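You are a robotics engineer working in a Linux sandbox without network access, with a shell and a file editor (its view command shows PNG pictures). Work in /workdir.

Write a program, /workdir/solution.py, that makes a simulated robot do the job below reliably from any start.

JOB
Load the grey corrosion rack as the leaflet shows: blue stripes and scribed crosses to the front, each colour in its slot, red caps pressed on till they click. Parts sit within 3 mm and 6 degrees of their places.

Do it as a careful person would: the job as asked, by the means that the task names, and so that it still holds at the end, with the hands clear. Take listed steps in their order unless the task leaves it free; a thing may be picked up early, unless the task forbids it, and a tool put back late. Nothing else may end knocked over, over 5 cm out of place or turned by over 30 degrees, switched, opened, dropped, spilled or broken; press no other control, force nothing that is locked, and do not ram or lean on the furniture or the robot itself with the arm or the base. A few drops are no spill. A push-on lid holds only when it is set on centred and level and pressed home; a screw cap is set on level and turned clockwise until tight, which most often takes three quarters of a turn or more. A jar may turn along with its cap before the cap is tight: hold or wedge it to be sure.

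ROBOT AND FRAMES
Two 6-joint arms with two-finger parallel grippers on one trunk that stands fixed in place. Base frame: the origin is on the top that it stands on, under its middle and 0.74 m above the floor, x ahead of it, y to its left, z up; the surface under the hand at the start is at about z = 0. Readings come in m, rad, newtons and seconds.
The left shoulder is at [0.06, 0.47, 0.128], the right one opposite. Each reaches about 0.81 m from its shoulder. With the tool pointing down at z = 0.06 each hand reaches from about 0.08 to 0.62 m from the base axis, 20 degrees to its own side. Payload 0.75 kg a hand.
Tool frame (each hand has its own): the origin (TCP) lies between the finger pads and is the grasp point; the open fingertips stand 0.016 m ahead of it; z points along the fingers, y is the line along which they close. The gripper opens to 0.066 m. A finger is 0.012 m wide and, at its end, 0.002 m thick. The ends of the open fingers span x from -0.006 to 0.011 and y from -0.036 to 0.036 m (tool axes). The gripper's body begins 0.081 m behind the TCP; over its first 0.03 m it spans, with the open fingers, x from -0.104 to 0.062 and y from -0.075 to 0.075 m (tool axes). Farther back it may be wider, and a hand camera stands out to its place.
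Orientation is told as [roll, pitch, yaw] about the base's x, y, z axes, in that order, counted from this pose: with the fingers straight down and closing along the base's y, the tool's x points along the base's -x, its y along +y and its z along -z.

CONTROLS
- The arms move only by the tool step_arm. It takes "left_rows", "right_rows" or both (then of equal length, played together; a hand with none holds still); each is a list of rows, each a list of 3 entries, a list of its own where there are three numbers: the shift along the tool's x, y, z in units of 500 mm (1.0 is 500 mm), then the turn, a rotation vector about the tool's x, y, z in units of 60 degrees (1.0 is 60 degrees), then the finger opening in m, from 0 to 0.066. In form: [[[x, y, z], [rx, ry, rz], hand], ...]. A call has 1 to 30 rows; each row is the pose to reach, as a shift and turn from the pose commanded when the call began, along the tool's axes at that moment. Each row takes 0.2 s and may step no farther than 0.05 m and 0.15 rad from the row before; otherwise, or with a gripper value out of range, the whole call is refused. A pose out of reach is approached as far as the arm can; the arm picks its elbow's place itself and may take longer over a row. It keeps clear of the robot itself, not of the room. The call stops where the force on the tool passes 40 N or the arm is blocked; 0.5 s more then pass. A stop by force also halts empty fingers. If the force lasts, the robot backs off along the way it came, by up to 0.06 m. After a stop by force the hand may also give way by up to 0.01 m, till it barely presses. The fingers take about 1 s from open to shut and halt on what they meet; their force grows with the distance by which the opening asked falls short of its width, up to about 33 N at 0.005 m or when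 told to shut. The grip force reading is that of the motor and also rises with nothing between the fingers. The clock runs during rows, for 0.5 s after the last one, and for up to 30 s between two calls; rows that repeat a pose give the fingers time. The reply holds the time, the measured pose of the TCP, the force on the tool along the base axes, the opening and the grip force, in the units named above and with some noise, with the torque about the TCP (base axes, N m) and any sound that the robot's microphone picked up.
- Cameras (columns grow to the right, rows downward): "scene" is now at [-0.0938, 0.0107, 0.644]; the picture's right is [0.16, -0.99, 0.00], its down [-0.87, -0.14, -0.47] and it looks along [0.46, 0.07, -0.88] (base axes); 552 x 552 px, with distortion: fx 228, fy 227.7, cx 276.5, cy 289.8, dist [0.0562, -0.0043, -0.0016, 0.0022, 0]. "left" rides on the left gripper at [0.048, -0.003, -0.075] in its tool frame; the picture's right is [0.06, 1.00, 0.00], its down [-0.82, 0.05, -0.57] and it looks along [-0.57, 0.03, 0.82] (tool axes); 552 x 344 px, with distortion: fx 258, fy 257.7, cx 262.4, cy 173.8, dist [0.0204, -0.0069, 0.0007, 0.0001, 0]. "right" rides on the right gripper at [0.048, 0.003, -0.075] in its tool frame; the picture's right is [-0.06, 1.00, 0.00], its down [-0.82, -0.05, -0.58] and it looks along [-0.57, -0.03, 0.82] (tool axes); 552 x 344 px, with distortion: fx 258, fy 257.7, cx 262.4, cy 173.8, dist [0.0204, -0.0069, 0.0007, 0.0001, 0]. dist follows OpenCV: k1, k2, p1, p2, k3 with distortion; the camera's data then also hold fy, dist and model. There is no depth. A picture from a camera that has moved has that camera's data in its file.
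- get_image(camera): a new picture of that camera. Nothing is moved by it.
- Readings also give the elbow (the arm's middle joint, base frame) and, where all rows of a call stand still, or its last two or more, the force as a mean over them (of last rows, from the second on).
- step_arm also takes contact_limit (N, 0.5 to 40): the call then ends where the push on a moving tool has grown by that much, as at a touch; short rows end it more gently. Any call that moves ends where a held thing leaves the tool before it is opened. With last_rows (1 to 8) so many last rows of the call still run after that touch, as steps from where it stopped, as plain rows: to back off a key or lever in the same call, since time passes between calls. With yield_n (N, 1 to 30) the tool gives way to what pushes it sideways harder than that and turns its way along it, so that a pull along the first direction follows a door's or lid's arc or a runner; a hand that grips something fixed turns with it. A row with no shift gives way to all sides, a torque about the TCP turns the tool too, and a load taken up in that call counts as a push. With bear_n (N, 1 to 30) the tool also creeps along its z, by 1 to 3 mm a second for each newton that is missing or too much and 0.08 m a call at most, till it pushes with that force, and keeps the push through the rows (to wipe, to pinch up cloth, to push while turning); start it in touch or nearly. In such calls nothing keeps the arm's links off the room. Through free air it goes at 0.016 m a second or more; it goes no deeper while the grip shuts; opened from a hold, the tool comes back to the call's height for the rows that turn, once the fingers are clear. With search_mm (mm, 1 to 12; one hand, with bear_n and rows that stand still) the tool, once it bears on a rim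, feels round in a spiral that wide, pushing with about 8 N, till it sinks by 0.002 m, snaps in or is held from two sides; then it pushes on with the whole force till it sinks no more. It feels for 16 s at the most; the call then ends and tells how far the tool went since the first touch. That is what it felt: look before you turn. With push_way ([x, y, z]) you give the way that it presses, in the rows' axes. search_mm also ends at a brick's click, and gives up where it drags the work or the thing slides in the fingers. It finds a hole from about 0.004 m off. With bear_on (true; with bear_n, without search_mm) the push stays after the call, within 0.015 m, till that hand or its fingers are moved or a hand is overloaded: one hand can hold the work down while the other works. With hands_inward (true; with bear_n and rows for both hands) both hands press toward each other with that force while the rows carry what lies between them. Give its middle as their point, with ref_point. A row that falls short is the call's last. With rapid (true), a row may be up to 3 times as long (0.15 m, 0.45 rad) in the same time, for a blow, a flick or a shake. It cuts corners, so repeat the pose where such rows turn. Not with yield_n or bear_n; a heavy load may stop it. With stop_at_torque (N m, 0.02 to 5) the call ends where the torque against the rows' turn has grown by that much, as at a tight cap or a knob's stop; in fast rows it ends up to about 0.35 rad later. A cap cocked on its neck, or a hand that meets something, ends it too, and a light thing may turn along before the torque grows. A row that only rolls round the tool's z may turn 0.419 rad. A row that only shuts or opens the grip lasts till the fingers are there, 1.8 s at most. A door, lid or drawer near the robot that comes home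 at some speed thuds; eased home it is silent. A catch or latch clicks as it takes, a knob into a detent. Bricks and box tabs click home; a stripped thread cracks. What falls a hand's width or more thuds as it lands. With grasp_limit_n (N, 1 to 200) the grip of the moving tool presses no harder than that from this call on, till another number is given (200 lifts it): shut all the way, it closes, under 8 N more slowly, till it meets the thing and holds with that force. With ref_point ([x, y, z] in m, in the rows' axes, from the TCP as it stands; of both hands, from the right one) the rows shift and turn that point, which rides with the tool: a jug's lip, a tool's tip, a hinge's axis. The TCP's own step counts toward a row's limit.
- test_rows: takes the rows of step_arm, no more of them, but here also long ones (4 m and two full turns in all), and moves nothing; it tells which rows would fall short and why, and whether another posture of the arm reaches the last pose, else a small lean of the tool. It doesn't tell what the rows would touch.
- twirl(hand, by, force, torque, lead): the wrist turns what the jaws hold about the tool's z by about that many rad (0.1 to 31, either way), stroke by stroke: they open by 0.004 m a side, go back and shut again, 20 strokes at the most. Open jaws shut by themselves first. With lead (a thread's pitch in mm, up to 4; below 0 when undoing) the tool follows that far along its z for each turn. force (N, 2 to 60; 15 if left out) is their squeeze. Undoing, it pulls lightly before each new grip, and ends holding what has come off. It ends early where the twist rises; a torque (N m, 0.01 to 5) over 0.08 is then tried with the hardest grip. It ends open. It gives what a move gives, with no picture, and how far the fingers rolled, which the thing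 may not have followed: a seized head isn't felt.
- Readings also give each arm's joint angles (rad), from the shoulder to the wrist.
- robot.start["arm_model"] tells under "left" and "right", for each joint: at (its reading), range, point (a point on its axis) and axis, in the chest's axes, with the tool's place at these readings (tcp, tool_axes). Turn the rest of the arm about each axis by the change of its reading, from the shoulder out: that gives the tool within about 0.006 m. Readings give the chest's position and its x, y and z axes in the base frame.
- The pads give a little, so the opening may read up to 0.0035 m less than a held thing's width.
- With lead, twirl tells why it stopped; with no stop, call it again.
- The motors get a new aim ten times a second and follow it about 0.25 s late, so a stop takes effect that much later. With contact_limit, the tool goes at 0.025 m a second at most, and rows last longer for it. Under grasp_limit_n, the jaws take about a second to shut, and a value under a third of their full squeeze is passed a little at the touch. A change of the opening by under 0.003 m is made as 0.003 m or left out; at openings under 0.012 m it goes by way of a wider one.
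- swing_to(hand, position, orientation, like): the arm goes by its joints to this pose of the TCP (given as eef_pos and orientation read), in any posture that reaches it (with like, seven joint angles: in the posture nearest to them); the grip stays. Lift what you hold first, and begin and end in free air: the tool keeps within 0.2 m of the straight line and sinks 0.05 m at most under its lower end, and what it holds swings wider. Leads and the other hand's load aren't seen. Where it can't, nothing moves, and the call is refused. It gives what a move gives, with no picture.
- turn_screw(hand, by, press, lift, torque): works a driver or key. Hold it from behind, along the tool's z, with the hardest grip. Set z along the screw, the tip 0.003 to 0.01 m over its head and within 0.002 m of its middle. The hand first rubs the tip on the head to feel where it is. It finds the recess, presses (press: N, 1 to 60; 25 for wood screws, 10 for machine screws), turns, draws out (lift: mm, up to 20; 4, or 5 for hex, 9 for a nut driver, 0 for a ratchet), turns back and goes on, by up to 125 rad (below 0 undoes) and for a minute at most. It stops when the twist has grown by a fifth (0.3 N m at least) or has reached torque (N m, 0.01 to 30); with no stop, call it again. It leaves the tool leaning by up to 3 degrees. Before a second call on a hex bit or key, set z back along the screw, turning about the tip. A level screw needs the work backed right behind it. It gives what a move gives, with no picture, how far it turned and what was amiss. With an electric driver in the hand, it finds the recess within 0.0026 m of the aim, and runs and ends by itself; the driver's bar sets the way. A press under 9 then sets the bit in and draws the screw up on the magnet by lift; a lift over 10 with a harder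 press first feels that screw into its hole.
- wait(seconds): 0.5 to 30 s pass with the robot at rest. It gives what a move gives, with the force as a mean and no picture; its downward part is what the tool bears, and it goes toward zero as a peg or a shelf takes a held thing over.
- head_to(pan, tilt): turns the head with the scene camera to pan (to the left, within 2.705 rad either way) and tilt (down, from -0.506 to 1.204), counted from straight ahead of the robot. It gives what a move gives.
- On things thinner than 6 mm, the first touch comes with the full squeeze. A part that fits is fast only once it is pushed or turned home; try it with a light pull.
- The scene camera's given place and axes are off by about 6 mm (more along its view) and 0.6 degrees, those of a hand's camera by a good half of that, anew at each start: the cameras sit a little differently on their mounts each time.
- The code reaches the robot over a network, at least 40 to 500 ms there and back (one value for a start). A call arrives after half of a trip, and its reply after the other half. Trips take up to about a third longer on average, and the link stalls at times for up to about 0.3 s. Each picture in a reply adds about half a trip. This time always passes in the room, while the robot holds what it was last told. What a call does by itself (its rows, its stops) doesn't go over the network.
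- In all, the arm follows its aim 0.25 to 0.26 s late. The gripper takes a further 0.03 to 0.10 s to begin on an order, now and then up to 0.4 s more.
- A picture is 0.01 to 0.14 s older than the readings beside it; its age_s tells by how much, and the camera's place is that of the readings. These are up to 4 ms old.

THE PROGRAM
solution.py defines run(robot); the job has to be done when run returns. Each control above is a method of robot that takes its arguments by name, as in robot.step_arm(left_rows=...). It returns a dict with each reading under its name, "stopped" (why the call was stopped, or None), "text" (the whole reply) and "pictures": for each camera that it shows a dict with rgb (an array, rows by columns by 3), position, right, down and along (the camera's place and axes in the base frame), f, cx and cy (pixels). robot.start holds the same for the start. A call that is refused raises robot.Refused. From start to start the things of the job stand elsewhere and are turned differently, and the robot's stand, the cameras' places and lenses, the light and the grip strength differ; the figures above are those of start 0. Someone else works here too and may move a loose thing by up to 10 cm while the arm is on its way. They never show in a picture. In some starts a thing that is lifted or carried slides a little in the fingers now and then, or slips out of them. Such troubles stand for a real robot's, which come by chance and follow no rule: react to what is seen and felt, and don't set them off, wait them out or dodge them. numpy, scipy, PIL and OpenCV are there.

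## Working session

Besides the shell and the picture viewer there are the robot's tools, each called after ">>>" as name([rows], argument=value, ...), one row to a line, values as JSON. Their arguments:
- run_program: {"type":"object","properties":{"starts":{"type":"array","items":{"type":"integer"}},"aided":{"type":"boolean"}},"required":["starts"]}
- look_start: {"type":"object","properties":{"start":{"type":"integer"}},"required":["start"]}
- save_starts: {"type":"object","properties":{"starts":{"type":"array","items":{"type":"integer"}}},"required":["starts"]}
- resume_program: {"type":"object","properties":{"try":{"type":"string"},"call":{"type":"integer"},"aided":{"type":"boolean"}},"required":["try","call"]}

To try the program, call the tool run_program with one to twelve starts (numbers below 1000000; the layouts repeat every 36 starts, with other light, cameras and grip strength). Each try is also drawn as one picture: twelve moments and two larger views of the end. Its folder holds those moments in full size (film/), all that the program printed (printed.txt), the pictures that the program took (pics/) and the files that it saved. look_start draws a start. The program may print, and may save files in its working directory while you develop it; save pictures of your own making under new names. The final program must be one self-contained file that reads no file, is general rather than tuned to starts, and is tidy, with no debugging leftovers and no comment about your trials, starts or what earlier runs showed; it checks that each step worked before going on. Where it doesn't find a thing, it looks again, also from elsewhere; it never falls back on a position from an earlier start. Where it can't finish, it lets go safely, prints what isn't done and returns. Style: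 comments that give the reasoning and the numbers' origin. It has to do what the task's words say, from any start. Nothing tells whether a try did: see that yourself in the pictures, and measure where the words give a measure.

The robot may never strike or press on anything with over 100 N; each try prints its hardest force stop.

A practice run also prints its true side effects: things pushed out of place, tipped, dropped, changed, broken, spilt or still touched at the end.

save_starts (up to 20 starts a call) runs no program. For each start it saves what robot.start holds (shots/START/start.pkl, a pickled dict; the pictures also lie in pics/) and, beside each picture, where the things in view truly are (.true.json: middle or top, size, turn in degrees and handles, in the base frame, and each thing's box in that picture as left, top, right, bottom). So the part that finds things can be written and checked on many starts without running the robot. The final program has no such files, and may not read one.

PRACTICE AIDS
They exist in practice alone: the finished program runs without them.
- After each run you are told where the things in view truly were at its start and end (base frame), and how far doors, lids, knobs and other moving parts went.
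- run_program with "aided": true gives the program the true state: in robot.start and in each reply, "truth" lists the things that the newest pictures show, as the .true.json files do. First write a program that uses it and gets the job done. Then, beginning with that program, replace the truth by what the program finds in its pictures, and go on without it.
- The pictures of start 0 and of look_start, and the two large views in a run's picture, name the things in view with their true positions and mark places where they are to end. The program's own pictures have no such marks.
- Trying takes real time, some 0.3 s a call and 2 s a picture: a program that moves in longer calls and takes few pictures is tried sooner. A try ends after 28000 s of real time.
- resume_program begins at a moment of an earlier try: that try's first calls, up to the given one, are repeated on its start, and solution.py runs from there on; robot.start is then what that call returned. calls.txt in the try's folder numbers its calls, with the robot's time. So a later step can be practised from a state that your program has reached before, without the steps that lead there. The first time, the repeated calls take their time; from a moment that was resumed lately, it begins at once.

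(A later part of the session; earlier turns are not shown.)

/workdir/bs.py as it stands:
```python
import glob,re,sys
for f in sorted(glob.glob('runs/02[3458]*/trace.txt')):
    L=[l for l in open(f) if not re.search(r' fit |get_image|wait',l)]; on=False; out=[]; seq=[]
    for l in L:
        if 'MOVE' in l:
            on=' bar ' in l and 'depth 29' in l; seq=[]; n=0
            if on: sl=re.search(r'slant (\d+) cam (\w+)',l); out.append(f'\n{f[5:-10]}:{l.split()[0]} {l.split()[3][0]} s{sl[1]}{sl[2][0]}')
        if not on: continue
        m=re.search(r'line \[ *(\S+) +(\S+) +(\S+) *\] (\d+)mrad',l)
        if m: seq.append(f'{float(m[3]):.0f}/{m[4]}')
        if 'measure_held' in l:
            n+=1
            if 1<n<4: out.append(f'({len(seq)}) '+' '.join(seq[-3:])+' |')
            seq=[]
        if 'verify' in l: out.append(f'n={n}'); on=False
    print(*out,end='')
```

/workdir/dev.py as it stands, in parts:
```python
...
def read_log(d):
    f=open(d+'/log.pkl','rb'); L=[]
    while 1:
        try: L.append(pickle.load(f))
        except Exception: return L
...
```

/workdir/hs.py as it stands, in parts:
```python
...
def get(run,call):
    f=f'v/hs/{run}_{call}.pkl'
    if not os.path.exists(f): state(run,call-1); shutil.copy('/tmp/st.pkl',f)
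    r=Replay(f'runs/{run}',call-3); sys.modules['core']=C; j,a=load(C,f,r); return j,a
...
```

```bash
cd /workdir && cat src/p7_bench.py
```

```text
from p6_plan import *


# ----------------------------------------------------------------------------------------------
# The bench: what is known of it, and how the robot looks at it and moves over it
# ----------------------------------------------------------------------------------------------

FOUND = 0.45            # share of a model's edge points that must lie on edges in the picture
CERTAIN = 0.62          # a share that the edges of other things do not reach by chance
SURE = 0.65             # score of recognise(): true finds reach 0.8 to 2, chance ones about 0.4
SCENE_DOUBT = 8 * MM    # the scene camera has 3 mm a pixel, and is corrected on the rack alone
TALLEST = 0.12          # a tube in the tray
# Expected size of the errors of an arm: joint offsets, flex, camera mount, base.
ERROR_SPREAD = np.r_[[0.03] * 6, np.array([1, 1, 2, 10, 10, 1]) * 1e-3, [3 * MM] * 3, [0.006] * 3, [1.5 * MM] * 3]



class Bench:
    def __init__(self, robot):
        self.robot = robot
        self.arms = [Arm(robot, hand) for hand in SIDE]
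        self.things, self.mounts = [], Thing(MOUNTS, STANDING)
        self.lost = []          # things that are not where they were thought to be
        self.floor = TALLEST    # while some thing's place is unknown, the hands keep above this
        self.scene_error = np.zeros(6)
        self.table_colour = {}
        self.sources = []       # the seats in which the parts come

    def all(self, kind):
        return [thing for thing in self.things if thing.kind is kind]

    def occupant(self, seat):
        return next((thing for thing in self.things if thing.seat is seat), None)

    def other(self, arm):
        return self.arms[arm is self.arms[0]]

    def resting(self):
        return [t for t in self.things if not isinstance(t.carrier, Arm)]

    def obstacles(self):
        return self.resting() + [self.mounts]

    # ---- moving ------------------------------------------------------------------------------

    def room(self, arm, *others):
        """What the arm has to keep clear of, with the other arm also in these postures."""
        other = self.other(arm)
        limbs = [part for q in (other.q, *others) for part in body(other, q)]
        return Room(self.obstacles() + limbs + [other.held] * bool(other.held), self.floor)

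    def travel(self, arm, goal):
        if np.abs(goal - arm.q).max() < 0.02:
            return
        room = self.room(arm)
        corners = route(arm, goal, room)
        if corners is None:
            arm.follow(next(escapes(arm, room), [arm.q]), rest=False)
            corners = route(arm, goal, room)
        if corners is None:
            raise Trouble(f"the {arm.hand} arm has no free way")
        arm.glide(corners)

    def park(self, *arms):
        """Out of the scene camera's view of the things, and above them all."""
        for arm in arms or sorted(self.arms, key=lambda a: -a.T[1, 3] * SIDE[a.hand]):
            self.travel(arm, arm.solutions(tool_pose((0.25, 0.55 * SIDE[arm.hand], 0.28)))[0])

    def face(self, arm, points, distances, elevation, ways=(), busy=(), stay=0.0, used=()):
        """Bring the hand's camera to where it sees the points, looking down at about that angle
        and towards one of these headings, and from none of the places `used` already. The other
        arm is going to be in the postures `busy`."""
        other = self.other(arm)
        middle, room = points.mean(0), self.room(arm, *ladder(other, other.q)[::-3], *busy)
        sight = Room([t for t in self.obstacles() if t.kind is not MOUNTS]
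                     + [part for q in busy[-1:] or [None] for part in body(other, q)])
        options = [(strain(q) + 0.3 * np.abs(q - arm.q).sum(), q, eye)
                   for q, eye in viewpoints(arm, middle, distances, range(-10, 50, 12), (0, 60, -60))]
        eye = apply(arm.T, CAMERA)
        if stay and angle(middle - eye, arm.T[:3, :3] @ SIGHT) < 0.25 and np.linalg.norm(middle - eye) < 1.2 * max(distances):
            options.append((-stay, arm.q, eye))
        ranked = []
        for cost, q, eye in options:
            cost += ((np.pi / 2 - angle(eye - middle, UP) - elevation * DEG) / 0.25) ** 2
            cost += 10 * np.linalg.norm(eye - middle)
            cost += 6 * min([1 - np.cos(heading(middle - eye) - way) for way in ways], default=0)
            cost += sum(8 * np.exp(-(angle(eye - middle, place - middle) / 0.3) ** 2) for place in used)
            ranked.append((cost, q, eye))
        best, limit, opening = None, np.inf, arm.gap if arm.held else WIDE_OPEN
        for cost, q, eye in sorted(ranked, key=lambda option: option[0]):
            if cost >= limit:
                break
            if room.spare(arm, q, opening, TRAVEL_ROOM + 5 * MM, arm.held) > TRAVEL_ROOM:
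                cost += 10 * (sight.hidden(points, eye) | blind(apply(inv(arm.true_pose(q)), points))).mean()
                best, limit = (q, cost) if cost < limit else (best, limit)
        if best is not None:
            self.travel(arm, best)
            if arm.gap < opening - 4 * MM:
                arm.fingers(opening)
        return best is not None

    # ---- pictures ----------------------------------------------------------------------------

    def view(self, arm=None):
        return self.views([arm])[0]

    def views(self, arms):
        """The joints creep on for a moment after a move, so the readings are taken anew."""
        reply = self.robot.wait(seconds=0.5)
        for arm in self.arms:
            arm.read(reply)
        return [self.picture(arm) for arm in arms]

    def picture(self, arm):
        """A picture from the arm's camera, or the scene camera, with the camera's true place."""
        name = arm.hand if arm else "scene"
        view = View(self.robot.get_image(camera=name)["pictures"][name])
        limbs = [part for other in self.arms if other is not arm for part in body(other)]
        if arm:
            # The place that comes with the picture is 1 to 2 mm off the TCP's reading in the base
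            # frame, so only the camera's direction is taken from it, once.
            if arm.mount is None:
                turn = forward(arm.hand, arm.q)[:3, :3].T @ view.T[:3, :3]
                arm.mount = pose(turn, CAMERA - (0, 3 * MM * SIDE[arm.hand], 0))
            view.T = arm.camera_pose(arm.q)
            view.mask_fingers(arm.T, arm.gap, 2)
            view.limbs = limbs
        else:
            view.T = nudged(view.T, self.scene_error)
            view.free = ~view.covered_by(limbs, 4)
        uv = np.mgrid[0:view.width:8, 0:view.height:8].reshape(2, -1).T
        x, y, _ = view.on_level(uv, 0).T
        bare = (view.sees(uv) & (0.1 < x) & (x < 0.7) & (np.abs(y) < 0.5)
                & ~view.lookup(view.covered_by(self.things + limbs, 6), uv))
        if bare.sum() > 60 or name not in self.table_colour:
            self.table_colour[name] = np.median(view.lookup(view.rgb, uv[bare] if bare.any() else uv), 0)
        view.set_colours(self.table_colour[name])
        return view

    def align(self, view, base, spread):
        """Correct the camera's place so that the base shows where it is known to be. Far from the
        rack the two arms can disagree by 10 mm, which is too much for the fit alone."""
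        T, group = base.T, group_of(base, self.things)
        settle = lambda: fit([view], group, self.things, view.T, spread, (2, 1.5, 1.5))[0]
        share, near = settle(), base.T
        if share < FOUND + 0.1 and len(view.edges_of(base, self.things)[0]) > 60:
            search(view, group, self.things, 15 * MM)
            if settle() < max(share + 0.15, FOUND):
                base.T = near
        view.T = T @ inv(base.T) @ view.T
        base.T = T

    def confirm(self, views, thing, reach):
        """Find a resting thing within reach of where it is thought to be, or leave it there.
        Returns whether it was found, or None if too little of it would show."""
        group, start = group_of(thing, self.things), thing.T
        shown = [sum(len(view.edges_of(t, self.things)[0]) for t in group) for view in views]
        view = views[np.argmax(shown)]
        if max(shown) < min(40, len(thing.shape.points) / 2):
            return None
        if reach > 3 * MM:
            swivel = np.clip(reach / thing.shape.radius, 0, 0.3)
            round_thing = thing.kind.turned and abs(start[2, 2]) > 0.9
            search(view, group, self.things, reach, [0] if round_thing else np.linspace(-swivel, swivel, 7))
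        share = fit(views, group, self.things, at(*thing.middle), ON_LEVEL)[0]
        if share < FOUND or thing.kind in VIVID and coverage(view, thing, self.things) < 0.25:
            thing.T = start
            return False
        thing.doubt = 0.005 * np.linalg.norm(thing.middle - view.eye)
        return True

    # ---- calibration -------------------------------------------------------------------------

    def calibration_postures(self, arm, count):
        """Views of the rack, each chosen to tell the most that the earlier ones have not told."""
        room, options = self.room(arm), []
        for q, _ in viewpoints(arm, self.rack.middle, (0.27, 0.33), (-20, 0, 20, 40), (0, 70, -70, 130, -130)):
            if room.spare(arm, q, WIDE_OPEN, 0.04) > 0.025:
                camera = lambda e: nudged(arm.true_pose(q, e) @ at(*CAMERA), e[12:18])
                rack = lambda e: camera(e * 0) @ inv(camera(e)) @ self.rack.T
                J = np.array([difference(self.rack.T, rack(e)) for e in np.diag(ERROR_SPREAD) * 1e-3]) * 1e3
                J /= spread(0.5, 0.15)
                options.append((q, J @ J.T))
        known, chosen = np.eye(len(ERROR_SPREAD)), []
        while options and len(chosen) < count:
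            q, gain = options.pop(np.argmax([np.linalg.slogdet(known + gain)[1] for _, gain in options]))
            known += gain
            chosen.append(q)
        return sorted(chosen, key=lambda q: q[5])

    def adjust(self, sightings, start):
        """The arms' errors and the rack's place that explain all sightings of the rack best
        (Gauss-Newton in units of the expected sizes; a sighting that is far out counts less)."""
        def unpack(x):
            return (start @ at(x[0] * 0.03, x[1] * 0.03, 0, x[2] * 0.05),
                    dict(zip(self.arms, x[3:].reshape(2, -1) * ERROR_SPREAD)))

        def misses(x):
            rack, errors = unpack(x)
            return np.concatenate([
                weight @ difference(arm.camera_pose(q, errors[arm]) @ seen, rack)
                for arm, q, seen, weight in sightings])

        x, trust = np.zeros(3 + 2 * len(ERROR_SPREAD)), 1.0
        for _ in range(4):
            miss = misses(x)
            J = np.array([misses(x + step) - miss for step in np.eye(len(x)) * 1e-4]).T / 1e-4
            step = np.linalg.solve((J.T * trust) @ J + np.eye(len(x)), -(J.T * trust) @ miss - x)
            x += step
            trust = np.repeat(1 / (1 + ((miss + J @ step).reshape(-1, 6) ** 2).mean(1) / 4), 6)
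        self.rack.T, errors = unpack(x)
        for arm in self.arms:
            arm.errors = errors[arm]
            arm.read(arm.reply)
        return misses(x).reshape(-1, 6)

    def sighting(self, arm, q, view):
        """The rack's pose in the camera's frame, and the weights for it, or None."""
        rack, expected = self.rack, self.rack.T
        view.T = arm.camera_pose(q)
        for yaw in (0, 4, -4, 8, -8):
            search(view, [rack], self.things, 0.06, np.array([yaw - 1, yaw + 1]) * DEG)
            share, information = fit([view], [rack], self.things, rack.T, spread(15, 4), (12, 9, 6, 4, 3, 2, 1.5, 1.5))
            seen, rack.T = inv(view.T) @ rack.T, expected
            if share > 0.65:
                # The model of the arm is itself good to about 0.25 mm and 0.06 degrees.
                error = np.linalg.inv(information + np.eye(6)) + np.diag(spread(0.25, 0.06) ** 2)
                return arm, q, seen, np.linalg.cholesky(np.linalg.inv(error)).T
        return None

    def calibrate(self):
        """The joints read up to 3 degrees off, but in a way that a few constants describe. These
        follow from looking at the rack in several postures."""
        start, sightings = self.rack.T, []
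        for arm in self.arms:
            pending, count = [], len(sightings)
            for q in self.calibration_postures(arm, 7):
                corners = route(arm, q, self.room(arm))
                if corners:
                    arm.glide(corners)
                    arm.relax()
                    view = self.view(arm)
                    pending.append((arm.q, view))
            # Each sighting makes the others easier to find, so those that fail get a second turn.
            for _ in range(2):
                for q, view in list(pending):
                    found = self.sighting(arm, q, view)
                    if found:
                        sightings.append(found)
                        pending = [entry for entry in pending if entry[1] is not view]
                        if len(sightings) - count in (1, 3):
                            self.adjust(sightings, start)
            if len(sightings) - count < 4:
                raise Trouble(f"the {arm.hand} camera saw too little of the rack")
            self.adjust(sightings, start)
            self.park(arm)
        self.rack.doubt = 1 * MM

    # ---- finding everything ------------------------------------------------------------------

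    def add(self, kind, seat=None):
        thing = Thing(kind, STANDING)
        if seat:
            thing.put(seat.pose(), seat.carrier, seat)
            self.sources.append(seat)
        thing.doubt = SCENE_DOUBT
        self.things.append(thing)
        return thing

    def pick_out(self, view, thing):
        """Find the thing in a scene picture; if it does not show clearly, it counts as lost."""
        score, T, carrier = (discover(view, thing, self.things) or [(0, at(x=0.35), None)])[0]
        thing.put(T, carrier)
        if score < SURE:
            self.drop(thing)
        return score

    def find_rack(self, view):
        self.rack = self.add(RACK)
        if self.pick_out(view, self.rack) < SURE:
            raise Trouble("the rack is not to be seen")
        # The leaflet stands behind the rack; its middle is about 0.27 m back and 0.14 m up.
        leaflet = self.add(LEAFLET)
        recognise(view, leaflet, self.things, view.project(apply(self.rack.T, (0.27, 0, 0.14)))[0], 0.16)
        self.rack.doubt = leaflet.doubt = 0.02

    def find_parts(self, view):
        self.tray = self.add(TRAY)
        for kind, spots, rim in ((ROD, TRAY_RODS, 27.4), (TUBE, TRAY_TUBES, 24.6)):
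            for xy in spots:
                self.add(kind, socket(kind, self.tray, xy, TRAY_TOP, rim))
        self.sources += [socket(FUNNEL, self.tray, xy, TRAY_TOP, 35) for xy in TRAY_FUNNELS]
        self.pick_out(view, self.tray)
        self.stand = self.add(STAND)
        for xy in product(STAND_ROWS, SLOT_Y):
            seat = self.add(PANEL, socket(PANEL, self.stand, xy, 13, 30)).seat
            seat.entries.append(seat.home._replace(local=seat.home.local @ at(yaw=np.pi)))
        self.pick_out(view, self.stand)
        for kind in (BAR, BAR, FUNNEL, FUNNEL, CAP, CAP):
            self.pick_out(view, self.add(kind))

    def survey(self, tilt):
        self.things, self.lost, self.sources, self.floor = [], [], [], TALLEST
        self.scene_error = np.zeros(6)
        for arm in self.arms:
            arm.errors = np.zeros(len(ERROR_SPREAD))
            arm.anchor(arm.q)
        self.park()
        self.robot.head_to(pan=0.0, tilt=tilt)
        self.find_rack(self.view())
        seen = self.rack.T
        self.calibrate()
        true, self.rack.T, view = self.rack.T, seen, self.view()
        if not self.stayed(view, self.rack):
            raise Trouble("the rack was moved while the arms were measured on it")
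        # Correct the scene camera by where the rack truly is (its errors: 6 mm and 0.6 degrees).
        nominal = view.T
        fit([view], [self.rack], self.things, view.T, spread(8, 0.8), (6, 4, 3, 2, 1.5, 1.5), true)
        view.T, self.rack.T = true @ inv(self.rack.T) @ view.T, true
        self.scene_error = difference(nominal, view.T)
        leaflet = self.all(LEAFLET)[0]
        if self.confirm([view], leaflet, 0.03):
            leaflet.doubt = SCENE_DOUBT
        self.find_parts(view)
        # The scene camera can put a funnel 0.1 m off, so the hands keep high till that is settled.
        for funnel in self.all(FUNNEL):
            if funnel not in self.lost and not self.inspect(funnel):
                self.lose(funnel)
        self.floor = 0.0

    # ---- close looks -------------------------------------------------------------------------

    def update(self, view):
        """Improve the places of all things that show well in a close picture and need it."""
        for thing in self.resting():
            doubt = 0.005 * np.linalg.norm(thing.middle - view.eye)
            inside = view.sees(view.project(apply(thing.T, thing.shape.corners))).mean()
            if doubt < min(0.7 * thing.doubt, 2 * MM) and inside > 0.6 and thing.kind not in (PANEL, LEAFLET):
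                self.recheck(view, thing)

    def recheck(self, view, thing):
        """Confirm a thing, and read from the picture what the scene camera could not tell."""
        reach = 2 * thing.doubt + 3 * MM
        if not thing.seat and (thing.kind is CAP or len(thing.kind.rests) > 1 and thing.doubt > SCENE_DOUBT):
            before = thing.T, thing.carrier
            if recognise(view, thing, self.things, view.project(thing.middle)[0], reach) < SURE:
                thing.put(*before)
                return False
        elif thing.seat:
            reach = 4 * MM
        if not self.confirm([view], thing, reach):
            return False
        if thing.kind is BAR and not read_stripe(view, thing, self.things):
            thing.doubt = 3 * MM
            return False
        for panel in [t for t in group_of(thing, self.things) if t.kind is PANEL]:
            known = panel.seat and panel.colour != "panel"
            panel.doubt = thing.doubt if known or read_panel(view, panel, self.things) else 3 * MM
        return thing.doubt < 3 * MM

    def nearest_arms(self, point):
        return sorted(self.arms, key=lambda arm: np.linalg.norm(point - shoulder(arm.hand)) + 9 * bool(arm.held))

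    def close_views(self, thing):
        """Close pictures of the thing from up to three sides, as many as are asked for."""
        upright, used = thing.kind is STAND or thing.kind is PANEL and thing.seat, []
        # The camera sits 0.09 m behind the fingertips, which have to stay above the floor.
        distance = max(0.17 + 0.6 * thing.shape.radius, self.floor + 0.12 - self.top(thing))
        for turn in (0, 0.7, -0.7):
            tops = apply(thing.T, thing.shape.corners)
            tops[:, 2] = tops[:, 2].max() + 2 * MM
            for arm in self.nearest_arms(thing.middle):
                way = heading(thing.T[:3, 0] if upright else thing.middle - shoulder(arm.hand)) + turn
                if self.face(arm, tops, (distance, distance + 0.05), 48 if upright else 60, [way], used=used):
                    used.append(apply(arm.T, CAMERA))
                    yield self.view(arm)
                    break

    def spot_nearby(self, view, thing):
        """A loose thing that is not where it was thought to be may still be in the picture."""
        before, middle = (thing.T, thing.carrier), thing.middle
        for score, T, carrier in discover(view, thing, self.things):
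            thing.put(T, carrier)
            if score > SURE and np.linalg.norm(thing.middle - middle) < 0.15:
                thing.doubt = SCENE_DOUBT
                return
        thing.put(*before)

    def inspect(self, thing):
        """Look at the thing closely till its place is known well."""
        subject = self.stand if thing.kind is PANEL and thing.seat and thing.carrier is self.stand else thing
        for view in self.close_views(thing):
            if self.recheck(view, subject) and thing.doubt < 3 * MM:
                self.update(view)
                return True
            if thing.kind in (CAP, FUNNEL) and not thing.seat:
                self.spot_nearby(view, thing)
        return False

    # ---- things that were moved or dropped ---------------------------------------------------

    def lose(self, thing):
        """The thing has to be looked for; it may have been moved along with its tray or stand."""
        for suspect in [thing] + [thing.carrier] * (thing.seat in self.sources):
            if suspect not in self.lost:
                self.lost.append(suspect)

    def drop(self, thing):
        """The thing may be anywhere now."""
        if not thing.astray:
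            thing.last_seen = thing.middle
        thing.put(NOWHERE)
        thing.doubt = SCENE_DOUBT
        self.lose(thing)

    def stayed(self, view, thing):
        """Does the scene picture allow that the thing is still in its place?"""
        T, doubt = thing.T, thing.doubt
        found = self.confirm([view], thing, 0)
        near = np.abs(apply(T, thing.shape.corners) - apply(thing.T, thing.shape.corners)).max() < SCENE_DOUBT
        thing.T, thing.doubt = T, doubt
        return found is None or found and near

    def top(self, thing):
        """The height of the thing with all that it carries."""
        return max([apply(thing.T, thing.shape.corners)[:, 2].max()]
                   + [self.top(t) for t in self.things if t.carrier is thing])

    def relocate(self):
        """Look over the whole bench, then closely at each place where a lost thing may be."""
        self.floor = TALLEST
        self.park()
        view = self.view()
        for thing in self.resting():
            if not thing.seat and thing.kind is not LEAFLET and not self.stayed(view, thing):
                self.lose(thing)
        # Large things first: what stands on one has gone along with it.
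        for thing in sorted(self.lost, key=lambda t: -t.shape.radius):
            self.floor = max(map(self.top, self.lost))
            thing.doubt = SCENE_DOUBT
            if thing.astray or not (self.stayed(view, thing) and self.inspect(thing)):
                self.drop(thing)
                if not self.track_down(view, thing):
                    thing.put(NOWHERE)
            self.lost.remove(thing)
        self.floor = 0.0

    def track_down(self, scene, thing):
        """Look where the thing was last and where the scene camera suggests; then let the hands'
        cameras search the bench."""
        guesses, last, tried = discover(scene, thing, self.things, 5), thing.last_seen, []
        if thing.kind not in GRIPS:
            score = recognise(scene, thing, self.things, scene.project(last)[0], 0.12)
            return self.try_guesses(thing, guesses + [(score, thing.T, None)])

        finds = []

        def follow_up(guesses, spots=()):
            # A vivid part that leans on something matches none of its resting poses well.
            least = SURE * (0.4 if thing.kind in VIVID else 0.7)
            found = [(score, apply(T, thing.shape.middle)) for score, T, _ in guesses if score > least]
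            found += [(SURE, spot) for spot in spots]
            for _, spot in sorted(found, key=lambda f: np.linalg.norm((f[1] - last)[:2]) - 0.15 * f[0])[:3 + len(spots)]:
                if all(np.linalg.norm((spot - other)[:2]) > 0.035 for other in tried):
                    tried.append(spot)
                    finds.append((self.look_round(thing, spot), dict(vars(thing))))
                    if finds[-1][0] > CERTAIN:
                        return True
            return False

        below = np.r_[last[:2], min(last[2], 0.05)]
        homes = [apply(seat.pose(), thing.shape.middle) for seat in thing.haunts if not self.occupant(seat)]
        if follow_up(guesses, [below, *homes]):
            return True
        # From 0.3 m, a picture shows a patch of about 0.2 m between and beyond the fingers.
        spots = [np.array([x, y, 0.03]) for x, y in product((0.18, 0.36, 0.54), np.linspace(-0.54, 0.54, 7))]
        for spot in sorted(spots, key=lambda spot: np.linalg.norm(spot - last)):
            thing.put(NOWHERE)
            arm = self.nearest_arms(spot)[0]
            if self.face(arm, spot[None], (0.26, 0.32), 70) and follow_up(discover(self.view(arm), thing, self.things, 5)):
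                return True
        share, state = max(finds, key=lambda find: find[0])
        vars(thing).update(state)
        return share > FOUND

    def look_round(self, thing, spot):
        """Look for a part near the spot from three sides. Returns how well it shows there."""
        thing.put(NOWHERE)
        views = list(self.close_views(Thing(thing.kind, at(*(spot - thing.shape.middle)))))
        share = self.make_out(views, thing, spot) if views else 0.0
        return share + 0.15 * bool(thing.kind is BAR and share > FOUND and self.inspect(thing))

    def make_out(self, views, thing, spot):
        """Give the part the pose near the spot that the pictures bear out best: in a seat into
        which it may have fallen, resting on a top, or lying anyhow. Returns how well they do."""
        thing.put(NOWHERE)
        # The pictures agree with each other better once the cameras are corrected on something large.
        base = min((self.rack, self.tray, self.stand), key=lambda t: t.shape.distance(apply(inv(t.T), spot[None]))[0])
        if self.confirm(views, base, 0):
            for view in views:
                self.align(view, base, spread(1.0, 0.25))
        haunts = {seat: seat.pose(local) for seat, local in thing.haunts.items() if not self.occupant(seat)}
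        resting = [T for view in views for _, T, _ in discover(view, thing, self.things)]
        anyhow = [*haunts.values(), *resting, *locate(views, thing, self.things, spot, haunts.values())]

        def weigh(T, freedom):
            thing.T = T
            if np.linalg.norm((thing.middle - spot)[:2]) > 0.15:
                return -np.inf, 0.0, NOWHERE
            gain, share = borne_out(views, thing, self.things, freedom)
            # Other things being equal, a part rests on a top, and is the right way up.
            return gain + abs(gain) * (0.15 * (freedom is ON_LEVEL) + 0.05 * thing.T[2, 2]), share, thing.T

        results = [weigh(T, spread(4, 8)) for T in anyhow]
        thing.T = max(results, key=lambda result: result[0])[2]
        results += [weigh(T, ON_LEVEL) for T in (*resting, laid_down(thing, self.things))]
        _, share, thing.T = max(results, key=lambda result: result[0])
        if thing.kind is PANEL:
            orient(views, thing, self.things)
        T = unspun(thing.T) if thing.kind.turned else thing.T
        thing.put(T, support(self.things, apply(T, thing.shape.middle))[0])
        thing.doubt = 3 * MM if thing.kind is BAR else 1.5 * MM
        # A part that stands on end over one of these seats is in it, though maybe not home.
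        for seat, home in haunts.items():
            if np.linalg.norm(thing.middle - apply(home, thing.shape.middle)) < 0.03 and abs(T[2, 2]) > 0.5:
                thing.put(home, seat.carrier, seat)
                if thing.off_home(T):
                    thing.T, thing.askew = T, True
        return share

    def try_guesses(self, thing, guesses):
        for score, T, carrier in sorted(guesses, key=lambda guess: -guess[0])[:3]:
            thing.put(T, carrier)
            thing.doubt = 1.5 * SCENE_DOUBT
            if score > 0.7 * SURE and self.inspect(thing):
                return True
        return False
```

```bash
cd /workdir && python - <<'E'
import dev, numpy as np
np.set_printoptions(suppress=True, precision=4, linewidth=200)
L=dev.read_log('runs/028_start29')
for k in range(373,390):
    n,a,r=L[k]
    if 'right_eef_pos' in r: print(k,n,list(a)[:2], np.array(r['right_eef_pos']), np.array(r['right_orientation']), np.array(r['right_joint angles']), bool(r.get('stopped')))
print(L[375][2]['text'][:900])
E
grep -l "passed its limit" runs/*/trace.txt
```

```text
373 step_arm ['left_rows'] [ 0.157  -0.0953  0.1717] [-0.005 -0.665 -0.003] [ 1.641  0.108  0.     1.772 -0.675  1.381  1.819] False
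374 step_arm ['right_rows'] [ 0.0605 -0.1922  0.156 ] [ 0.004 -0.668  0.719] [ 2.011 -0.396  0.     2.36  -0.733  1.091  1.613] False
375 step_arm ['left_rows'] [ 0.06   -0.1918  0.155 ] [ 0.004 -0.668  0.721] [ 2.012 -0.393  0.     2.361 -0.737  1.087  1.616] True
376 swing_to ['hand', 'position'] [ 0.06   -0.1918  0.155 ] [ 0.004 -0.668  0.721] [ 2.012 -0.393  0.     2.361 -0.737  1.087  1.616] False
377 step_arm ['left_rows'] [ 0.06   -0.1918  0.155 ] [ 0.004 -0.668  0.721] [ 2.012 -0.393  0.     2.361 -0.737  1.089  1.616] False
378 step_arm ['right_rows'] [ 0.251  -0.5496  0.2783] [ 0.    -0.009  0.003] [-0.398 -0.492  0.     1.871  0.002  1.756 -0.401] False
379 step_arm ['left_rows'] [ 0.2512 -0.5492  0.2787] [ 0.    -0.01   0.003] [-0.398 -0.492  0.     1.869  0.005  1.756 -0.401] True
380 swing_to ['hand', 'position'] [ 0.2512 -0.5493  0.2787] [ 0.    -0.01   0.003] [-0.398 -0.492  0.     1.869  0.005  1.756 -0.401] False
381 step_arm ['left_rows'] [ 0.2512 -0.5493  0.2788] [ 0.002 -0.01   0.003] [-0.398 -0.492  0.     1.869  0.005  1.756 -0.401] False
382 step_arm ['left_rows'] [ 0.2512 -0.5491  0.2789] [ 0.002 -0.01   0.003] [-0.398 -0.49   0.     1.868  0.005  1.758 -0.401] False
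383 wait ['seconds'] [ 0.2512 -0.5491  0.2789] [ 0.002 -0.01   0.003] [-0.398 -0.49   0.     1.868  0.005  1.758 -0.401] False
385 step_arm ['right_rows'] [ 0.2499 -0.1027  0.2342] [ 0.225 -0.115 -0.07 ] [ 1.101  0.014  0.     1.555 -0.017  1.321  1.161] False
386 wait ['seconds'] [ 0.2501 -0.1024  0.2344] [ 0.225 -0.117 -0.07 ] [ 1.101  0.016  0.     1.553 -0.017  1.321  1.161] False
388 step_arm ['right_rows'] [ 0.2338 -0.2151  0.1937] [ 0.604 -0.316  0.459] [ 0.632 -0.424  0.     2.251  0.656  1.005 -0.201] False
389 wait ['seconds'] [ 0.2335 -0.2151  0.1935] [ 0.606 -0.316  0.459] [ 0.632 -0.424  0.     2.251  0.658  1.005 -0.201] False
clock: 611.5
left_eef_pos: [0.2795, -0.0834, 0.068]
left_orientation: [0.002, -0.154, -1.641]
left_ft_force: [-10.8, 20.5, -12.7]
left_wrist_torque: [-0.03, -0.4, -0.17]
left_opening: 0.0317
left_grip_force: 32.8
left_joint angles: [1.171, 0.873, 0.0, 0.73, 0.068, 1.401, -0.478]
left_elbow: [0.1641, 0.223, 0.2749]
right_eef_pos: [0.06, -0.1918, 0.155]
right_orientation: [0.004, -0.668, 0.721]
right_ft_force: [2.0, -1.3, -1.0]
right_wrist_torque: [0.12, 0.11, 0.13]
right_opening: 0.0659
right_grip_force: 0.1
right_joint angles: [2.012, -0.393, 0.0, 2.361, -0.737, 1.087, 1.616]
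right_elbow: [0.0858, -0.5238, 0.428]
left joints allow a turn about the tool's z of: [2.443, -3.491]
chest position: [-0.0003, -0.0001, 0.128]
chest axes: [[1.0, 0.0, -0.0001], [0.0, 1.0, 0.0], [0.0001, 0.0, 1.0]]
head pan, tilt: [0.0, 1.0]
stops so far: 1, the hardest at 40 N
stopped in row 5 (left hand): the forc
runs/024_start9/trace.txt
runs/025_start14/trace.txt
runs/025_start20/trace.txt
runs/028_start29/trace.txt
```

```bash
cd /workdir && cat hq.py; python bs.py; echo; sed -n 1,200p dev.py | head -150
```

```text
"""hq.py run:call ... : replay measure_held, print the candidates, draw the chosen pose"""
from hs import *
ims=[]
for a in [a for a in sys.argv[1:] if ':' in a]:
    run,call=a.split(':'); j,(arm,seat)=get(run,int(call)); t=arm.held; V=[]; T0=t.T; f0=C.fit; st=C.Job.stereo
    def stereo(s,*x):
        out=st(s,*x); V[:]=out[0]; return out
    def fit(views,g,*x,**k):
        b=g[0].T; r=f0(views,g,*x,**k)
        if g[0] is t and '-v' in sys.argv:
            d=C.difference(T0,b); e=C.difference(T0,t.T); print('  ',(d[:3]*1e3).round(),np.degrees(d[3:]).round(),'->',(e[:3]*1e3).round(1),np.degrees(e[3:]).round(1),round(r[0],2),[len(v.edges_of(t,j.things)[0]) for v in views])
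        return r
    C.Job.stereo=stereo; C.fit=fit; m=j.measure_held(arm,seat); C.Job.stereo=st; C.fit=f0
    e=C.difference(T0,t.T); print(a,t,m,(e[:3]*1e3).round(1),np.degrees(e[3:]).round(1))
    ims+=[zoom(V[0],j.things,t.middle,120,2,only=[t],lab=a),cv2.resize(zoom(V[1],j.things,t.middle,40,6,only=[t]),(480,480))]
if '-q' not in sys.argv: mont(ims,'v/a.png',4,1)

023_start5:886 l s0h (4) 0/4 -1/2 0/3 | n=2 
023_start5:913 l s0h (7) -0/6 0/3 0/5 | n=2
023_start7:460 l s20l (7) 0/1 10/13 0/1 | (5) -2/2 10/22 6/16 | n=5 
023_start7:513 r s0h (5) -1/5 6/5 -1/3 | (5) 0/2 1/1 2/5 | n=3 
023_start7:703 r s0h (5) 0/1 0/7 1/5 | n=2
023_start8:364 l s0h (3) -0/2 0/3 2/3 | n=2
023_start9:345 l s20l (4) -3/1 3/6 1/3 | n=2 
023_start9:372 r s0h (4) 0/4 -1/3 1/5 | n=2
024_start11:358 l s20l (6) -2/3 2/21 4/21 | n=2 
024_start11:388 r s0h (5) 0/2 1/8 1/4 | n=2 
024_start11:417 l s20l (5) -0/3 0/5 0/7 | n=2
024_start12:329 l s20l (5) 0/3 1/3 1/4 | n=2 
024_start12:358 r s0h (5) 0/1 0/2 3/3 | n=2 
024_start12:387 l s20l (6) -0/3 2/4 1/2 | n=2
024_start13:334 l s20l (4) 2/4 7/16 -3/3 | (6) 0/2 2/3 0/2 | n=3 
024_start13:372 r s0h (5) -2/5 1/2 2/2 | n=2 
024_start13:400 l s20l (5) 1/4 4/4 1/4 | n=2
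024_start35:327 l s20l (5) -0/2 8/20 -2/5 | (4) 2/4 7/16 -1/4 | n=4 
024_start35:369 r s0h (4) -0/4 -0/3 1/3 | n=2 
024_start35:411 l s20l (6) 0/6 11/14 -0/5 | (5) -1/3 0/6 1/6 | n=3
024_start5:510 l s0h (4) 0/3 -1/3 0/5 | n=2 
024_start5:537 l s0h (5) 0/2 -1/2 0/3 | n=2
024_start7:332 l s20l (5) 1/2 10/23 -2/7 | (7) -2/5 1/5 2/4 | n=3 
024_start7:370 r s0h (5) 0/2 0/2 2/2 | n=2 
024_start7:427 r s0h (4) 0/2 7/16 -1/2 | (5) 0/5 -0/3 0/6 | n=3
024_start8:410 l s0h (4) -0/2 -0/2 1/2 | n=2 
024_start8:436 l s0h (4) 0/6 0/3 0/2 | n=2
024_start9:330 l s20l (3) 0/4 2/5 2/3 | n=2 
024_start9:356 r s10l (6) 0/5 -0/2 1/3 | n=2 
024_start9:385 l s10l (4) -2/3 7/7 -1/7 | (5) -2/6 -0/6 1/5 | n=3
025_start14:509 r s0h 
025_start14:538 r s0h (5) 0/3 10/12 -18/46 | 
025_start14:836 r s0h
025_start15:439 l s0h 
025_start15:469 l s0h (4) -1/3 0/5 0/4 | n=2 
025_start15:495 l s10l (4) 0/3 8/19 -2/3 | (4) -1/3 -1/1 1/3 | n=3
025_start16:698 l s0h 
025_start16:728 l s0h (4) 0/2 -2/2 0/3 | n=2 
025_start16:756 l s0h (5) 1/4 -1/2 1/5 | n=2
025_start17:410 l s20l 
025_start17:445 l s20l (5) -1/4 1/7 2/5 | n=2 
025_start17:472 r s0h (3) -0/3 -1/2 1/3 | n=2 
025_start17:499 l s30l (7) 1/5 7/13 -5/7 | (5) -2/2 7/16 -2/1 | 
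025_start17:547 l s21l (7) -0/3 6/16 -2/7 | (8) 4/13 12/28 -2/3 | 
025_start17:573 l s15l (7) 3/9 11/25 -1/5 | 
025_start17:588 l s10l (4) 4/17 11/27 0/7 | 
025_start17:600 l s5l (6) 0/4 2/3 2/6 | n=2
025_start18:473 l s0h 
025_start18:505 l s0h 
025_start18:534 l s0h (5) 0/1 0/1 2/3 | n=2 
025_start18:561 l s0h (5) 0/2 -1/2 1/3 | n=2
025_start19:346 l s20l 
025_start19:376 l s20l (4) 2/3 -0/2 0/4 | n=2 
025_start19:403 l s10l (4) -1/4 7/9 -1/0 | (4) -2/1 -0/4 2/5 | n=3
025_start20:376 l s20l (7) -3/2 9/19 1/4 | (3) -2/4 0/5 1/4 | n=3 
025_start20:412 r s10l 
025_start20:552 l s20l (2) 17/35 -4/7 | (2) 17/29 -0/6 | 
025_start20:588 l s28l (2) 17/34 -3/6 | (2) 17/34 -6/13 | 
025_start20:618 l s36l (2) 16/33 -8/14 | (2) 16/33 -6/9 | 
025_start20:648 l s44l (2) 16/32 -9/13 | (2) 16/31 -5/11 | 
025_start20:685 l s50l (7) -0/7 -2/9 6/15 | n=2
025_start21:425 l s20l (6) -0/4 8/6 -4/2 | (3) 2/3 2/4 2/2 | n=3 
025_start21:459 r s10l (4) 0/3 -2/3 1/4 | n=2 
025_start21:487 l s20l
028_start22:376 l s20l (4) -2/6 -0/1 1/3 | n=2 
028_start22:405 r s0h (6) -2/1 9/13 0/5 | (4) -1/3 -0/1 2/3 | n=3 
028_start22:443 l s20l (6) 0/5 -3/3 1/5 | n=2
028_start23:326 l s20l (5) -2/2 1/3 2/2 | n=2 
028_start23:355 l s0h (5) 0/5 -0/2 2/6 | n=2
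028_start24:369 l s20l 
028_start24:402 l s20l (4) 1/2 2/6 1/6 | n=2 
028_start24:429 l s10l (6) 0/7 -1/5 1/3 | n=2
028_start25:329 l s20l (4) -1/2 -1/3 1/4 | n=2 
028_start25:356 r s0h (3) -2/3 -0/5 1/4 | n=2 
028_start25:412 r s0h (3) -2/3 -0/4 0/3 | n=2
028_start26:367 r s0h (4) 0/3 -0/1 1/2 | n=2 
028_start26:396 l s20l (5) -2/5 5/3 1/3 | n=2
028_start27:340 l s30l (6) 1/7 1/3 2/4 | n=2 
028_start27:368 r s0h (5) 0/1 -0/3 1/4 | n=2 
028_start27:398 l s10l (7) 0/6 0/3 1/3 | n=2
028_start28:340 l s0h (4) -0/3 2/3 1/5 | n=2 
028_start28:366 l s0h (6) -2/2 2/6 0/4 | n=2
028_start29:337 l s20l (7) 5/21 18/30 -14/30 | (8) -1/20 19/17 -11/25 | 
028_start29:399 r s0h (7) 0/13 8/18 -1/15 | (7) -0/13 10/23 -2/16 | 
028_start29:468 r s8l (7) 0/13 10/26 2/16 | (7) 0/19 9/27 1/19 | 
028_start29:530 r s13l (7) 0/13 9/30 1/19 | (7) 0/15 9/26 -0/16 | 
028_start29:585 r s20l (7) 1/15 9/34 0/20 | (7) 0/16 9/26 3/21 | 
028_start29:647 r s25l (7) 0/18 9/29 2/17 | (7) -0/17 9/35 1/15 | 
028_start29:702 r s32l (7) -0/21 8/34 3/21 | (7) 0/19 8/30 2/17 | 
028_start29:764 r s38l (7) 1/24 8/31 2/22 | (7) 1/19 8/33 2/21 | 
028_start29:819 r s45l (7) 0/18 8/36 2/22 | (7) 0/16 8/31 1/18 | n=6
"""Development harness: call log, trace, overlays, checkpoints, replay."""
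import sys,os,pickle,time,traceback,glob,io
os.environ.setdefault('OMP_NUM_THREADS','1'); os.environ.setdefault('OPENBLAS_NUM_THREADS','1')
import numpy as np, cv2
cv2.setNumThreads(1)
np.set_printoptions(precision=1,suppress=True,linewidth=190)
def load_core(path):
    import types
    m=types.ModuleType('core'); sys.modules['core']=m; exec(compile(open(path).read(),path,'exec'),m.__dict__); return m
def pack(r):
    r=dict(r); r['pictures']={k:{**p,'rgb':cv2.imencode('.png',p['rgb'],[cv2.IMWRITE_PNG_COMPRESSION,1])[1]} for k,p in (r.get('pictures') or {}).items()}; return r
def unpack(r):
    r=dict(r); r['pictures']={k:{**p,'rgb':cv2.imdecode(p['rgb'],1)} for k,p in r['pictures'].items()}; return r
def read_log(d):
    f=open(d+'/log.pkl','rb'); L=[]
    while 1:
        try: L.append(pickle.load(f))
        except Exception: return L
class Logged:
    def __init__(s,robot):
        s.r=robot; s.start=robot.start; s.Refused=robot.Refused; s.f=open('log.pkl','wb'); s.n=0; s.clock=0; s.real={}
        pickle.dump(('start',{},pack(robot.start)),s.f)
    def __getattr__(s,name):
        def call(**k):
            t=time.time(); s.n+=1
            try: r=getattr(s.r,name)(**k)
            except s.Refused as e: pickle.dump((name,k,str(e)),s.f); s.f.flush(); T('REFUSED',name,str(e)[:200]); raise
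            a=s.real.setdefault(name,[0,0,0]); a[0]+=1; a[1]+=time.time()-t; a[2]+=r.get('clock',s.clock)-s.clock; s.clock=r.get('clock',s.clock)
            pickle.dump((name,k,pack(r)),s.f); s.f.flush()
            if r.get('stopped') or r.get('heard'): T('  !!',name,r.get('stopped'),r.get('heard'))
            return r
        return call
class End(BaseException): pass
class Replay:
    class Refused(Exception): pass
    def __init__(s,d,n=0): s.L=read_log(d); s.n=n; s.start=unpack(s.L[0][2]); s.clock=0; s.real={}
    def __getattr__(s,name):
        def call(**k):
            if name=='wait' and (s.n+1>=len(s.L) or s.L[s.n+1][0]!='wait'):
                return unpack([e[2] for e in s.L[:s.n+1] if isinstance(e[2],dict) and 'left_eef_pos' in e[2]][-1])
            s.n+=1
            if s.n>=len(s.L) or s.L[s.n][0]!=name or s.L[s.n][1].get('camera')!=k.get('camera'): raise End(f'{s.n} wanted {name} {k.get("camera")}')
            r=s.L[s.n][2]
            if isinstance(r,str): raise s.Refused(r)
            s.clock=r.get('clock',s.clock); return unpack(r)
        return call
G={'out':sys.stdout,'robot':None,'views':[],'ov':'ov'}
def T(*a):
    r=G['robot']; print(f'{r.n if r else 0:4d} {r.clock if r else 0:4.0f}',*a,file=G['out'],flush=True)
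def kinds(C): return {k.name+str(i):k for i,k in enumerate([C.RACK,C.TRAY,C.STAND,C.LEAFLET,C.BAR,C.ROD,C.CAP,C.TUBE,C.FUNNEL,C.PANEL,C.MOUNTS])}
def save(C,obj,path,robot):
    ids={id(k):n for n,k in kinds(C).items()}; ids.update({id(k.shape):'s'+n for n,k in kinds(C).items()}); ids[id(robot)]='robot'
    class P(pickle.Pickler):
        def persistent_id(s,o): return ids.get(id(o))
    with open(path,'wb') as f: P(f).dump(obj)
def load(C,path,robot=None):
    K=kinds(C); K.update({'s'+n:k.shape for n,k in list(K.items())}); K['robot']=robot
    class U(pickle.Unpickler):
        def persistent_load(s,i): return K[i]
    r=U(open(path,'rb')).load()
    for t in (r[0] if isinstance(r,tuple) else r).things: vars(t).setdefault('haunts',{t.seat:t.local} if t.seat else {})
    return r
def draw(v,things,s=2,rot=None,only=None):
    im=cv2.resize(v.rgb[...,::-1].clip(0,255).astype(np.uint8),None,fx=s,fy=s,interpolation=cv2.INTER_CUBIC)
    for t in (only or things):
        for u in np.round((v.edges_of(t,things)[1]+.5)*s-.5).astype(int): im[u[1]:u[1]+1+(s>2),u[0]:u[0]+1+(s>2)]=(255,0,255) if im[min(u[1],len(im)-1),min(u[0],im.shape[1]-1)].min()>120 else (0,255,0)
    return np.ascontiguousarray(im[::-1,::-1]) if (v.height<400 if rot is None else rot) else im
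def mmdeg(x): return np.r_[x[:3]*1e3,x[3:]*57.3]
def instrument(C,robot,ck=True,fits=True):
    G['robot']=robot; os.makedirs(G['ov'],exist_ok=True)
    fit0=C.fit
    def fit(views,group,others,frame,*a,**k):
        T0=group[0].T; r=fit0(views,group,others,frame,*a,**k)
        if fits and not G.get('quiet'): T(f'      fit {group[0]} {len(views)}v {r[0]:.2f}',mmdeg(C.difference(frame,group[0].T@C.inv(T0)@frame)))
        return r
    C.fit=fit
    def wrap(cls,name,pre=None,post=None):
        if not hasattr(cls,name): return
        f=getattr(cls,name)
        def g(*a,**k):
            if pre: pre(*a,**k)
            t=time.process_time()
            try: r=f(*a,**k)
            except Exception as e:
                if post: post(e,time.process_time()-t,*a,**k)
                raise
            if post: post(r,time.process_time()-t,*a,**k)
            return r
        setattr(cls,name,g)
    def q0(*a,**k): G['quiet']=G.get('quiet',0)+1
    def q1(r,t,v,th,*a,**k): G['quiet']-=1; T(f'      recognise {th} {r:.2f}',th.T[:3,3]*1e3,th.T[:3,2])
    wrap(C,'recognise',q0,q1)
    def flush(job,tag):
        for n,v in G['views']:
            im=draw(v,job.things); cv2.putText(im,f'{n} {tag}',(4,22),0,.8,(0,255,255),2); cv2.imwrite(f'{G["ov"]}/{n:04d}.jpg',im,[1,88])
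        G['views'].clear()
    G['flush']=flush
    def seen(r,t,job,*a,**k):
        if not isinstance(r,Exception): G['views'].append((robot.n,r))
    wrap(C.Bench,'picture',None,seen)
    def chk0(job,*a): chk(job,*a)
    def quiet(name):
        def post(r,t,job,*a,**k):
            T(f'   {name}',*[x for x in a if isinstance(x,C.Thing)],'->',f'{r:.2f}' if isinstance(r,float) else r,f'cpu {t:.1f}'); flush(job,name)
        return post
    def si(r,t,job,v,th,*a): T(f'   sits {th} {r[0]:.2f} askew {r[1]}',*(['cross',[round(float(C.crossed(x,th,job.things)),2) for x in v]] if th.kind is C.PANEL else []))
    wrap(C.Job,'sits',None,si)
    for n in ('look_again','measure_held','verify','inspect','find_rack','relocate','review','track_down','try_guesses','look_round','shove'): wrap(C.Job,n,None,quiet(n))
    def mo(r,t,job,v,th,*a): G['quiet']=0; T(f'   make_out {th} {r:.2f}',th.middle*1e3,th.T[:3,2].round(2).tolist(),'seat' if th.seat else '','askew' if th.askew else '',f'cpu {t:.1f}')
    wrap(C.Job,'make_out',q0,mo)
    wrap(C.Job,'advance',chk0); wrap(C.Job,'recover',lambda j:(chk0(j),T('RECOVER')))
    def adj(r,t,job,*a):
        T('   adjust rms',np.sqrt((r**2).mean(1)),'rack',job.rack.T[:2,3]*1e3,f'{C.yaw_of(job.rack.T)*57.3:.1f} cpu {t:.1f}')
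        for arm in job.arms: T('      ',arm.errors*1e3)
    wrap(C.Bench,'adjust',None,adj)
    def trav(job,arm,*a,**k):
        if job.floor and len(G['views'])and G['views'][-1][1].height<400:
            keep=[x for x in G['views'] if x[1].height>400]; G['views'][:]=[x for x in G['views'] if x[1].height<400]; flush(job,'cal'); G['views'][:]=keep
    wrap(C.Bench,'travel',trav)
    def chk(job,*a,**k):
        if ck:
            for arm in job.arms: arm.reply={k:v for k,v in arm.reply.items() if k!='pictures'}
            save(C,(job,a),f'ck{robot.n:04d}.pkl',robot)
    def co(job,p): T('MOVE',describe(C,p))
    wrap(C.Job,'carry_out',co); wrap(C.Job,'press',lambda j,c:T('PRESS'),quiet('press'))
    wrap(C.Job,'choose',None,lambda r,t,*a:T(f'   choose cpu {t:.1f}',r if isinstance(r,Exception) else ''))
    wrap(C.Job,'survey',None,lambda r,t,job,*a:(chk(job),flush(job,'survey'),T(f'survey cpu {t:.1f}',mmdeg(job.scene_error))))
    def ln(r,t,arm,X,step=0,point=(0,0,0),**k): T('        line',(C.apply(arm.T,point)-C.apply(X,point))*1e3,f'{np.linalg.norm(C.difference(arm.T,X)[3:])*1e3:.0f}mrad gap {arm.gap*1e3:.1f}','' if k.get('rest',1) else '~')
    wrap(C.Arm,'line',None,ln)
    wrap(C.Arm,'fingers',None,lambda r,t,arm,o,**k:T(f'        fingers {o*1e3:.0f} -> {arm.gap*1e3:.1f}'))
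def describe(C,p):
    g=p.grasp.local; e=p.put.place.local
    return f'{p.arm.hand} {p.thing} {(p.thing.T[:3,3]*1e3).round()} -> {(p.seat.pose()[:3,3]*1e3).round()} cost {p.cost:.1f} (g{p.grasp.cost:.1f} pick {p.pick.cost if p.pick else 0:.1f} put {p.put.cost:.1f}) slant {np.degrees(np.arccos(np.clip(-g[2,2],-1,1))):.0f} cam {"low" if g[0,2]<0 else "high"} open {p.grasp.opening*1e3:.0f} depth {p.put.place.depth*1e3:.0f} q {p.pick.q if p.pick else 0} {p.put.q}'
def main(robot,script):
    import shutil; shutil.copy('/workdir/core.py','core_used.py')
    C=load_core('core_used.py'); r=Logged(robot); G['out']=open('trace.txt','w'); instrument(C,r); t=time.time()
    out=sys.stdout
    said=[]
    def pr(*a,**k): T('PRINT',*a); said.append(' '.join(map(str,a)))
    C.print=pr
    try: script(C,r)
    except Exception: T(traceback.format_exc()); print(traceback.format_exc()[-200:])
    import collections; print('; '.join(f'{s[:70]} x{n}' for s,n in list(collections.Counter(said).items())[:10]))
    T(f'done real {time.time()-t:.0f} cpu {time.process_time():.0f}',{k:np.round(v).tolist() for k,v in r.real.items()})
def start_no(): return int(os.getcwd().split('start')[-1])
def resume(C,robot,path,base):
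    open('base.txt','w').write(str(base))
    j,a=load(C,path,robot); fresh=C.Job(robot)
    for k,v in vars(fresh).items(): vars(j).setdefault(k,v)
    for arm,f in zip(j.arms,fresh.arms):
```

```bash
cd /workdir && cat hs.py; python - <<'E'
import dev, numpy as np
L=dev.read_log('runs/025_start21')
for k,(n,a,r) in enumerate(L[425:445],425):
    if isinstance(r,dict) and r.get('truth'): 
        print(k,n,a.get('camera'),[t for t in r['truth'] if 'bar' in str(t.get('name')) or 'rack' in str(t.get('name'))][:3]); break
E
```

```text
"""hs.py run ... : all measure_held calls of the runs (pickled states cached in v/hs), with the current code."""
from rp import *
import shutil
os.makedirs('v/hs',exist_ok=True)
def cases(run):
    out=[]; kind=None
    for l in open(f'runs/{run}/trace.txt'):
        w=l.split()
        if len(w)>4 and w[2]=='MOVE': kind=l.split('[')[0].split()[-1]
        if len(w)>3 and w[2]=='measure_held': out.append((int(w[0]),kind,w[4]))
    return out
def get(run,call):
    f=f'v/hs/{run}_{call}.pkl'
    if not os.path.exists(f): state(run,call-1); shutil.copy('/tmp/st.pkl',f)
    r=Replay(f'runs/{run}',call-3); sys.modules['core']=C; j,a=load(C,f,r); return j,a
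def one(run,call):
    j,(arm,seat)=get(run,call); t=arm.held; before=t.local; V=[]
    st=C.Job.stereo
    def stereo(s,*a):
        out=st(s,*a); V[:]=out[0]; return out
    C.Job.stereo=stereo; t0=time.process_time()
    try: m=j.measure_held(arm,seat)
    finally: C.Job.stereo=st
    R=j.results; stay=max([r[0] for r in R[1:] if not r[1]],default=0); mv=max([r for r in R if r[1]],key=lambda r:r[0],default=(0,0,R[0][2]))
    d=C.difference(R[0][2],mv[2]); e=C.difference(R[0][2],t.T)
    txt=f'{run}:{call} {t.kind.name} gap {arm.gap*1e3:.1f} {m} stay {stay:.2f} moved {mv[0]:.2f} by {(R[0][2][:3,:3]@d[:3]*1e3).round().astype(int)} {np.degrees(np.linalg.norm(d[3:])):.0f}deg; chosen {(R[0][2][:3,:3]@e[:3]*1e3).round(1)} {np.degrees(np.linalg.norm(e[3:])):.1f} cpu {time.process_time()-t0:.1f}'
    return j,t,V,m,stay,mv[0],txt
if __name__=='__main__':
    ims=[]; kinds=[a[1:] for a in sys.argv[1:] if a[0]=='+']
    for a in sys.argv[1:]:
        if a[0] in '-+': continue
        if ':' in a:
            run,call=a.split(':'); j,t,V,m,s,mv,txt=one(run,int(call)); print(txt,flush=True)
            ims+=[zoom(V[0],j.things,t.middle,120,2,only=[t],lab=a),cv2.resize(zoom(V[1],j.things,t.middle,60,4,only=[t]),(480,480))]
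        else:
            for call,kind,was in cases(a):
                if kinds and kind not in kinds: continue
                try: j,t,V,m,s,mv,txt=one(a,call)
                except Exception as e: print(a,call,'ERR',repr(e)[:80]); continue
                if '-a' in sys.argv or m or was!='False' or s-mv<.08 or s<.45: print(txt,'was',was,flush=True)
    if ims and '-q' not in sys.argv: mont(ims,'v/a.png',6,.5)
```

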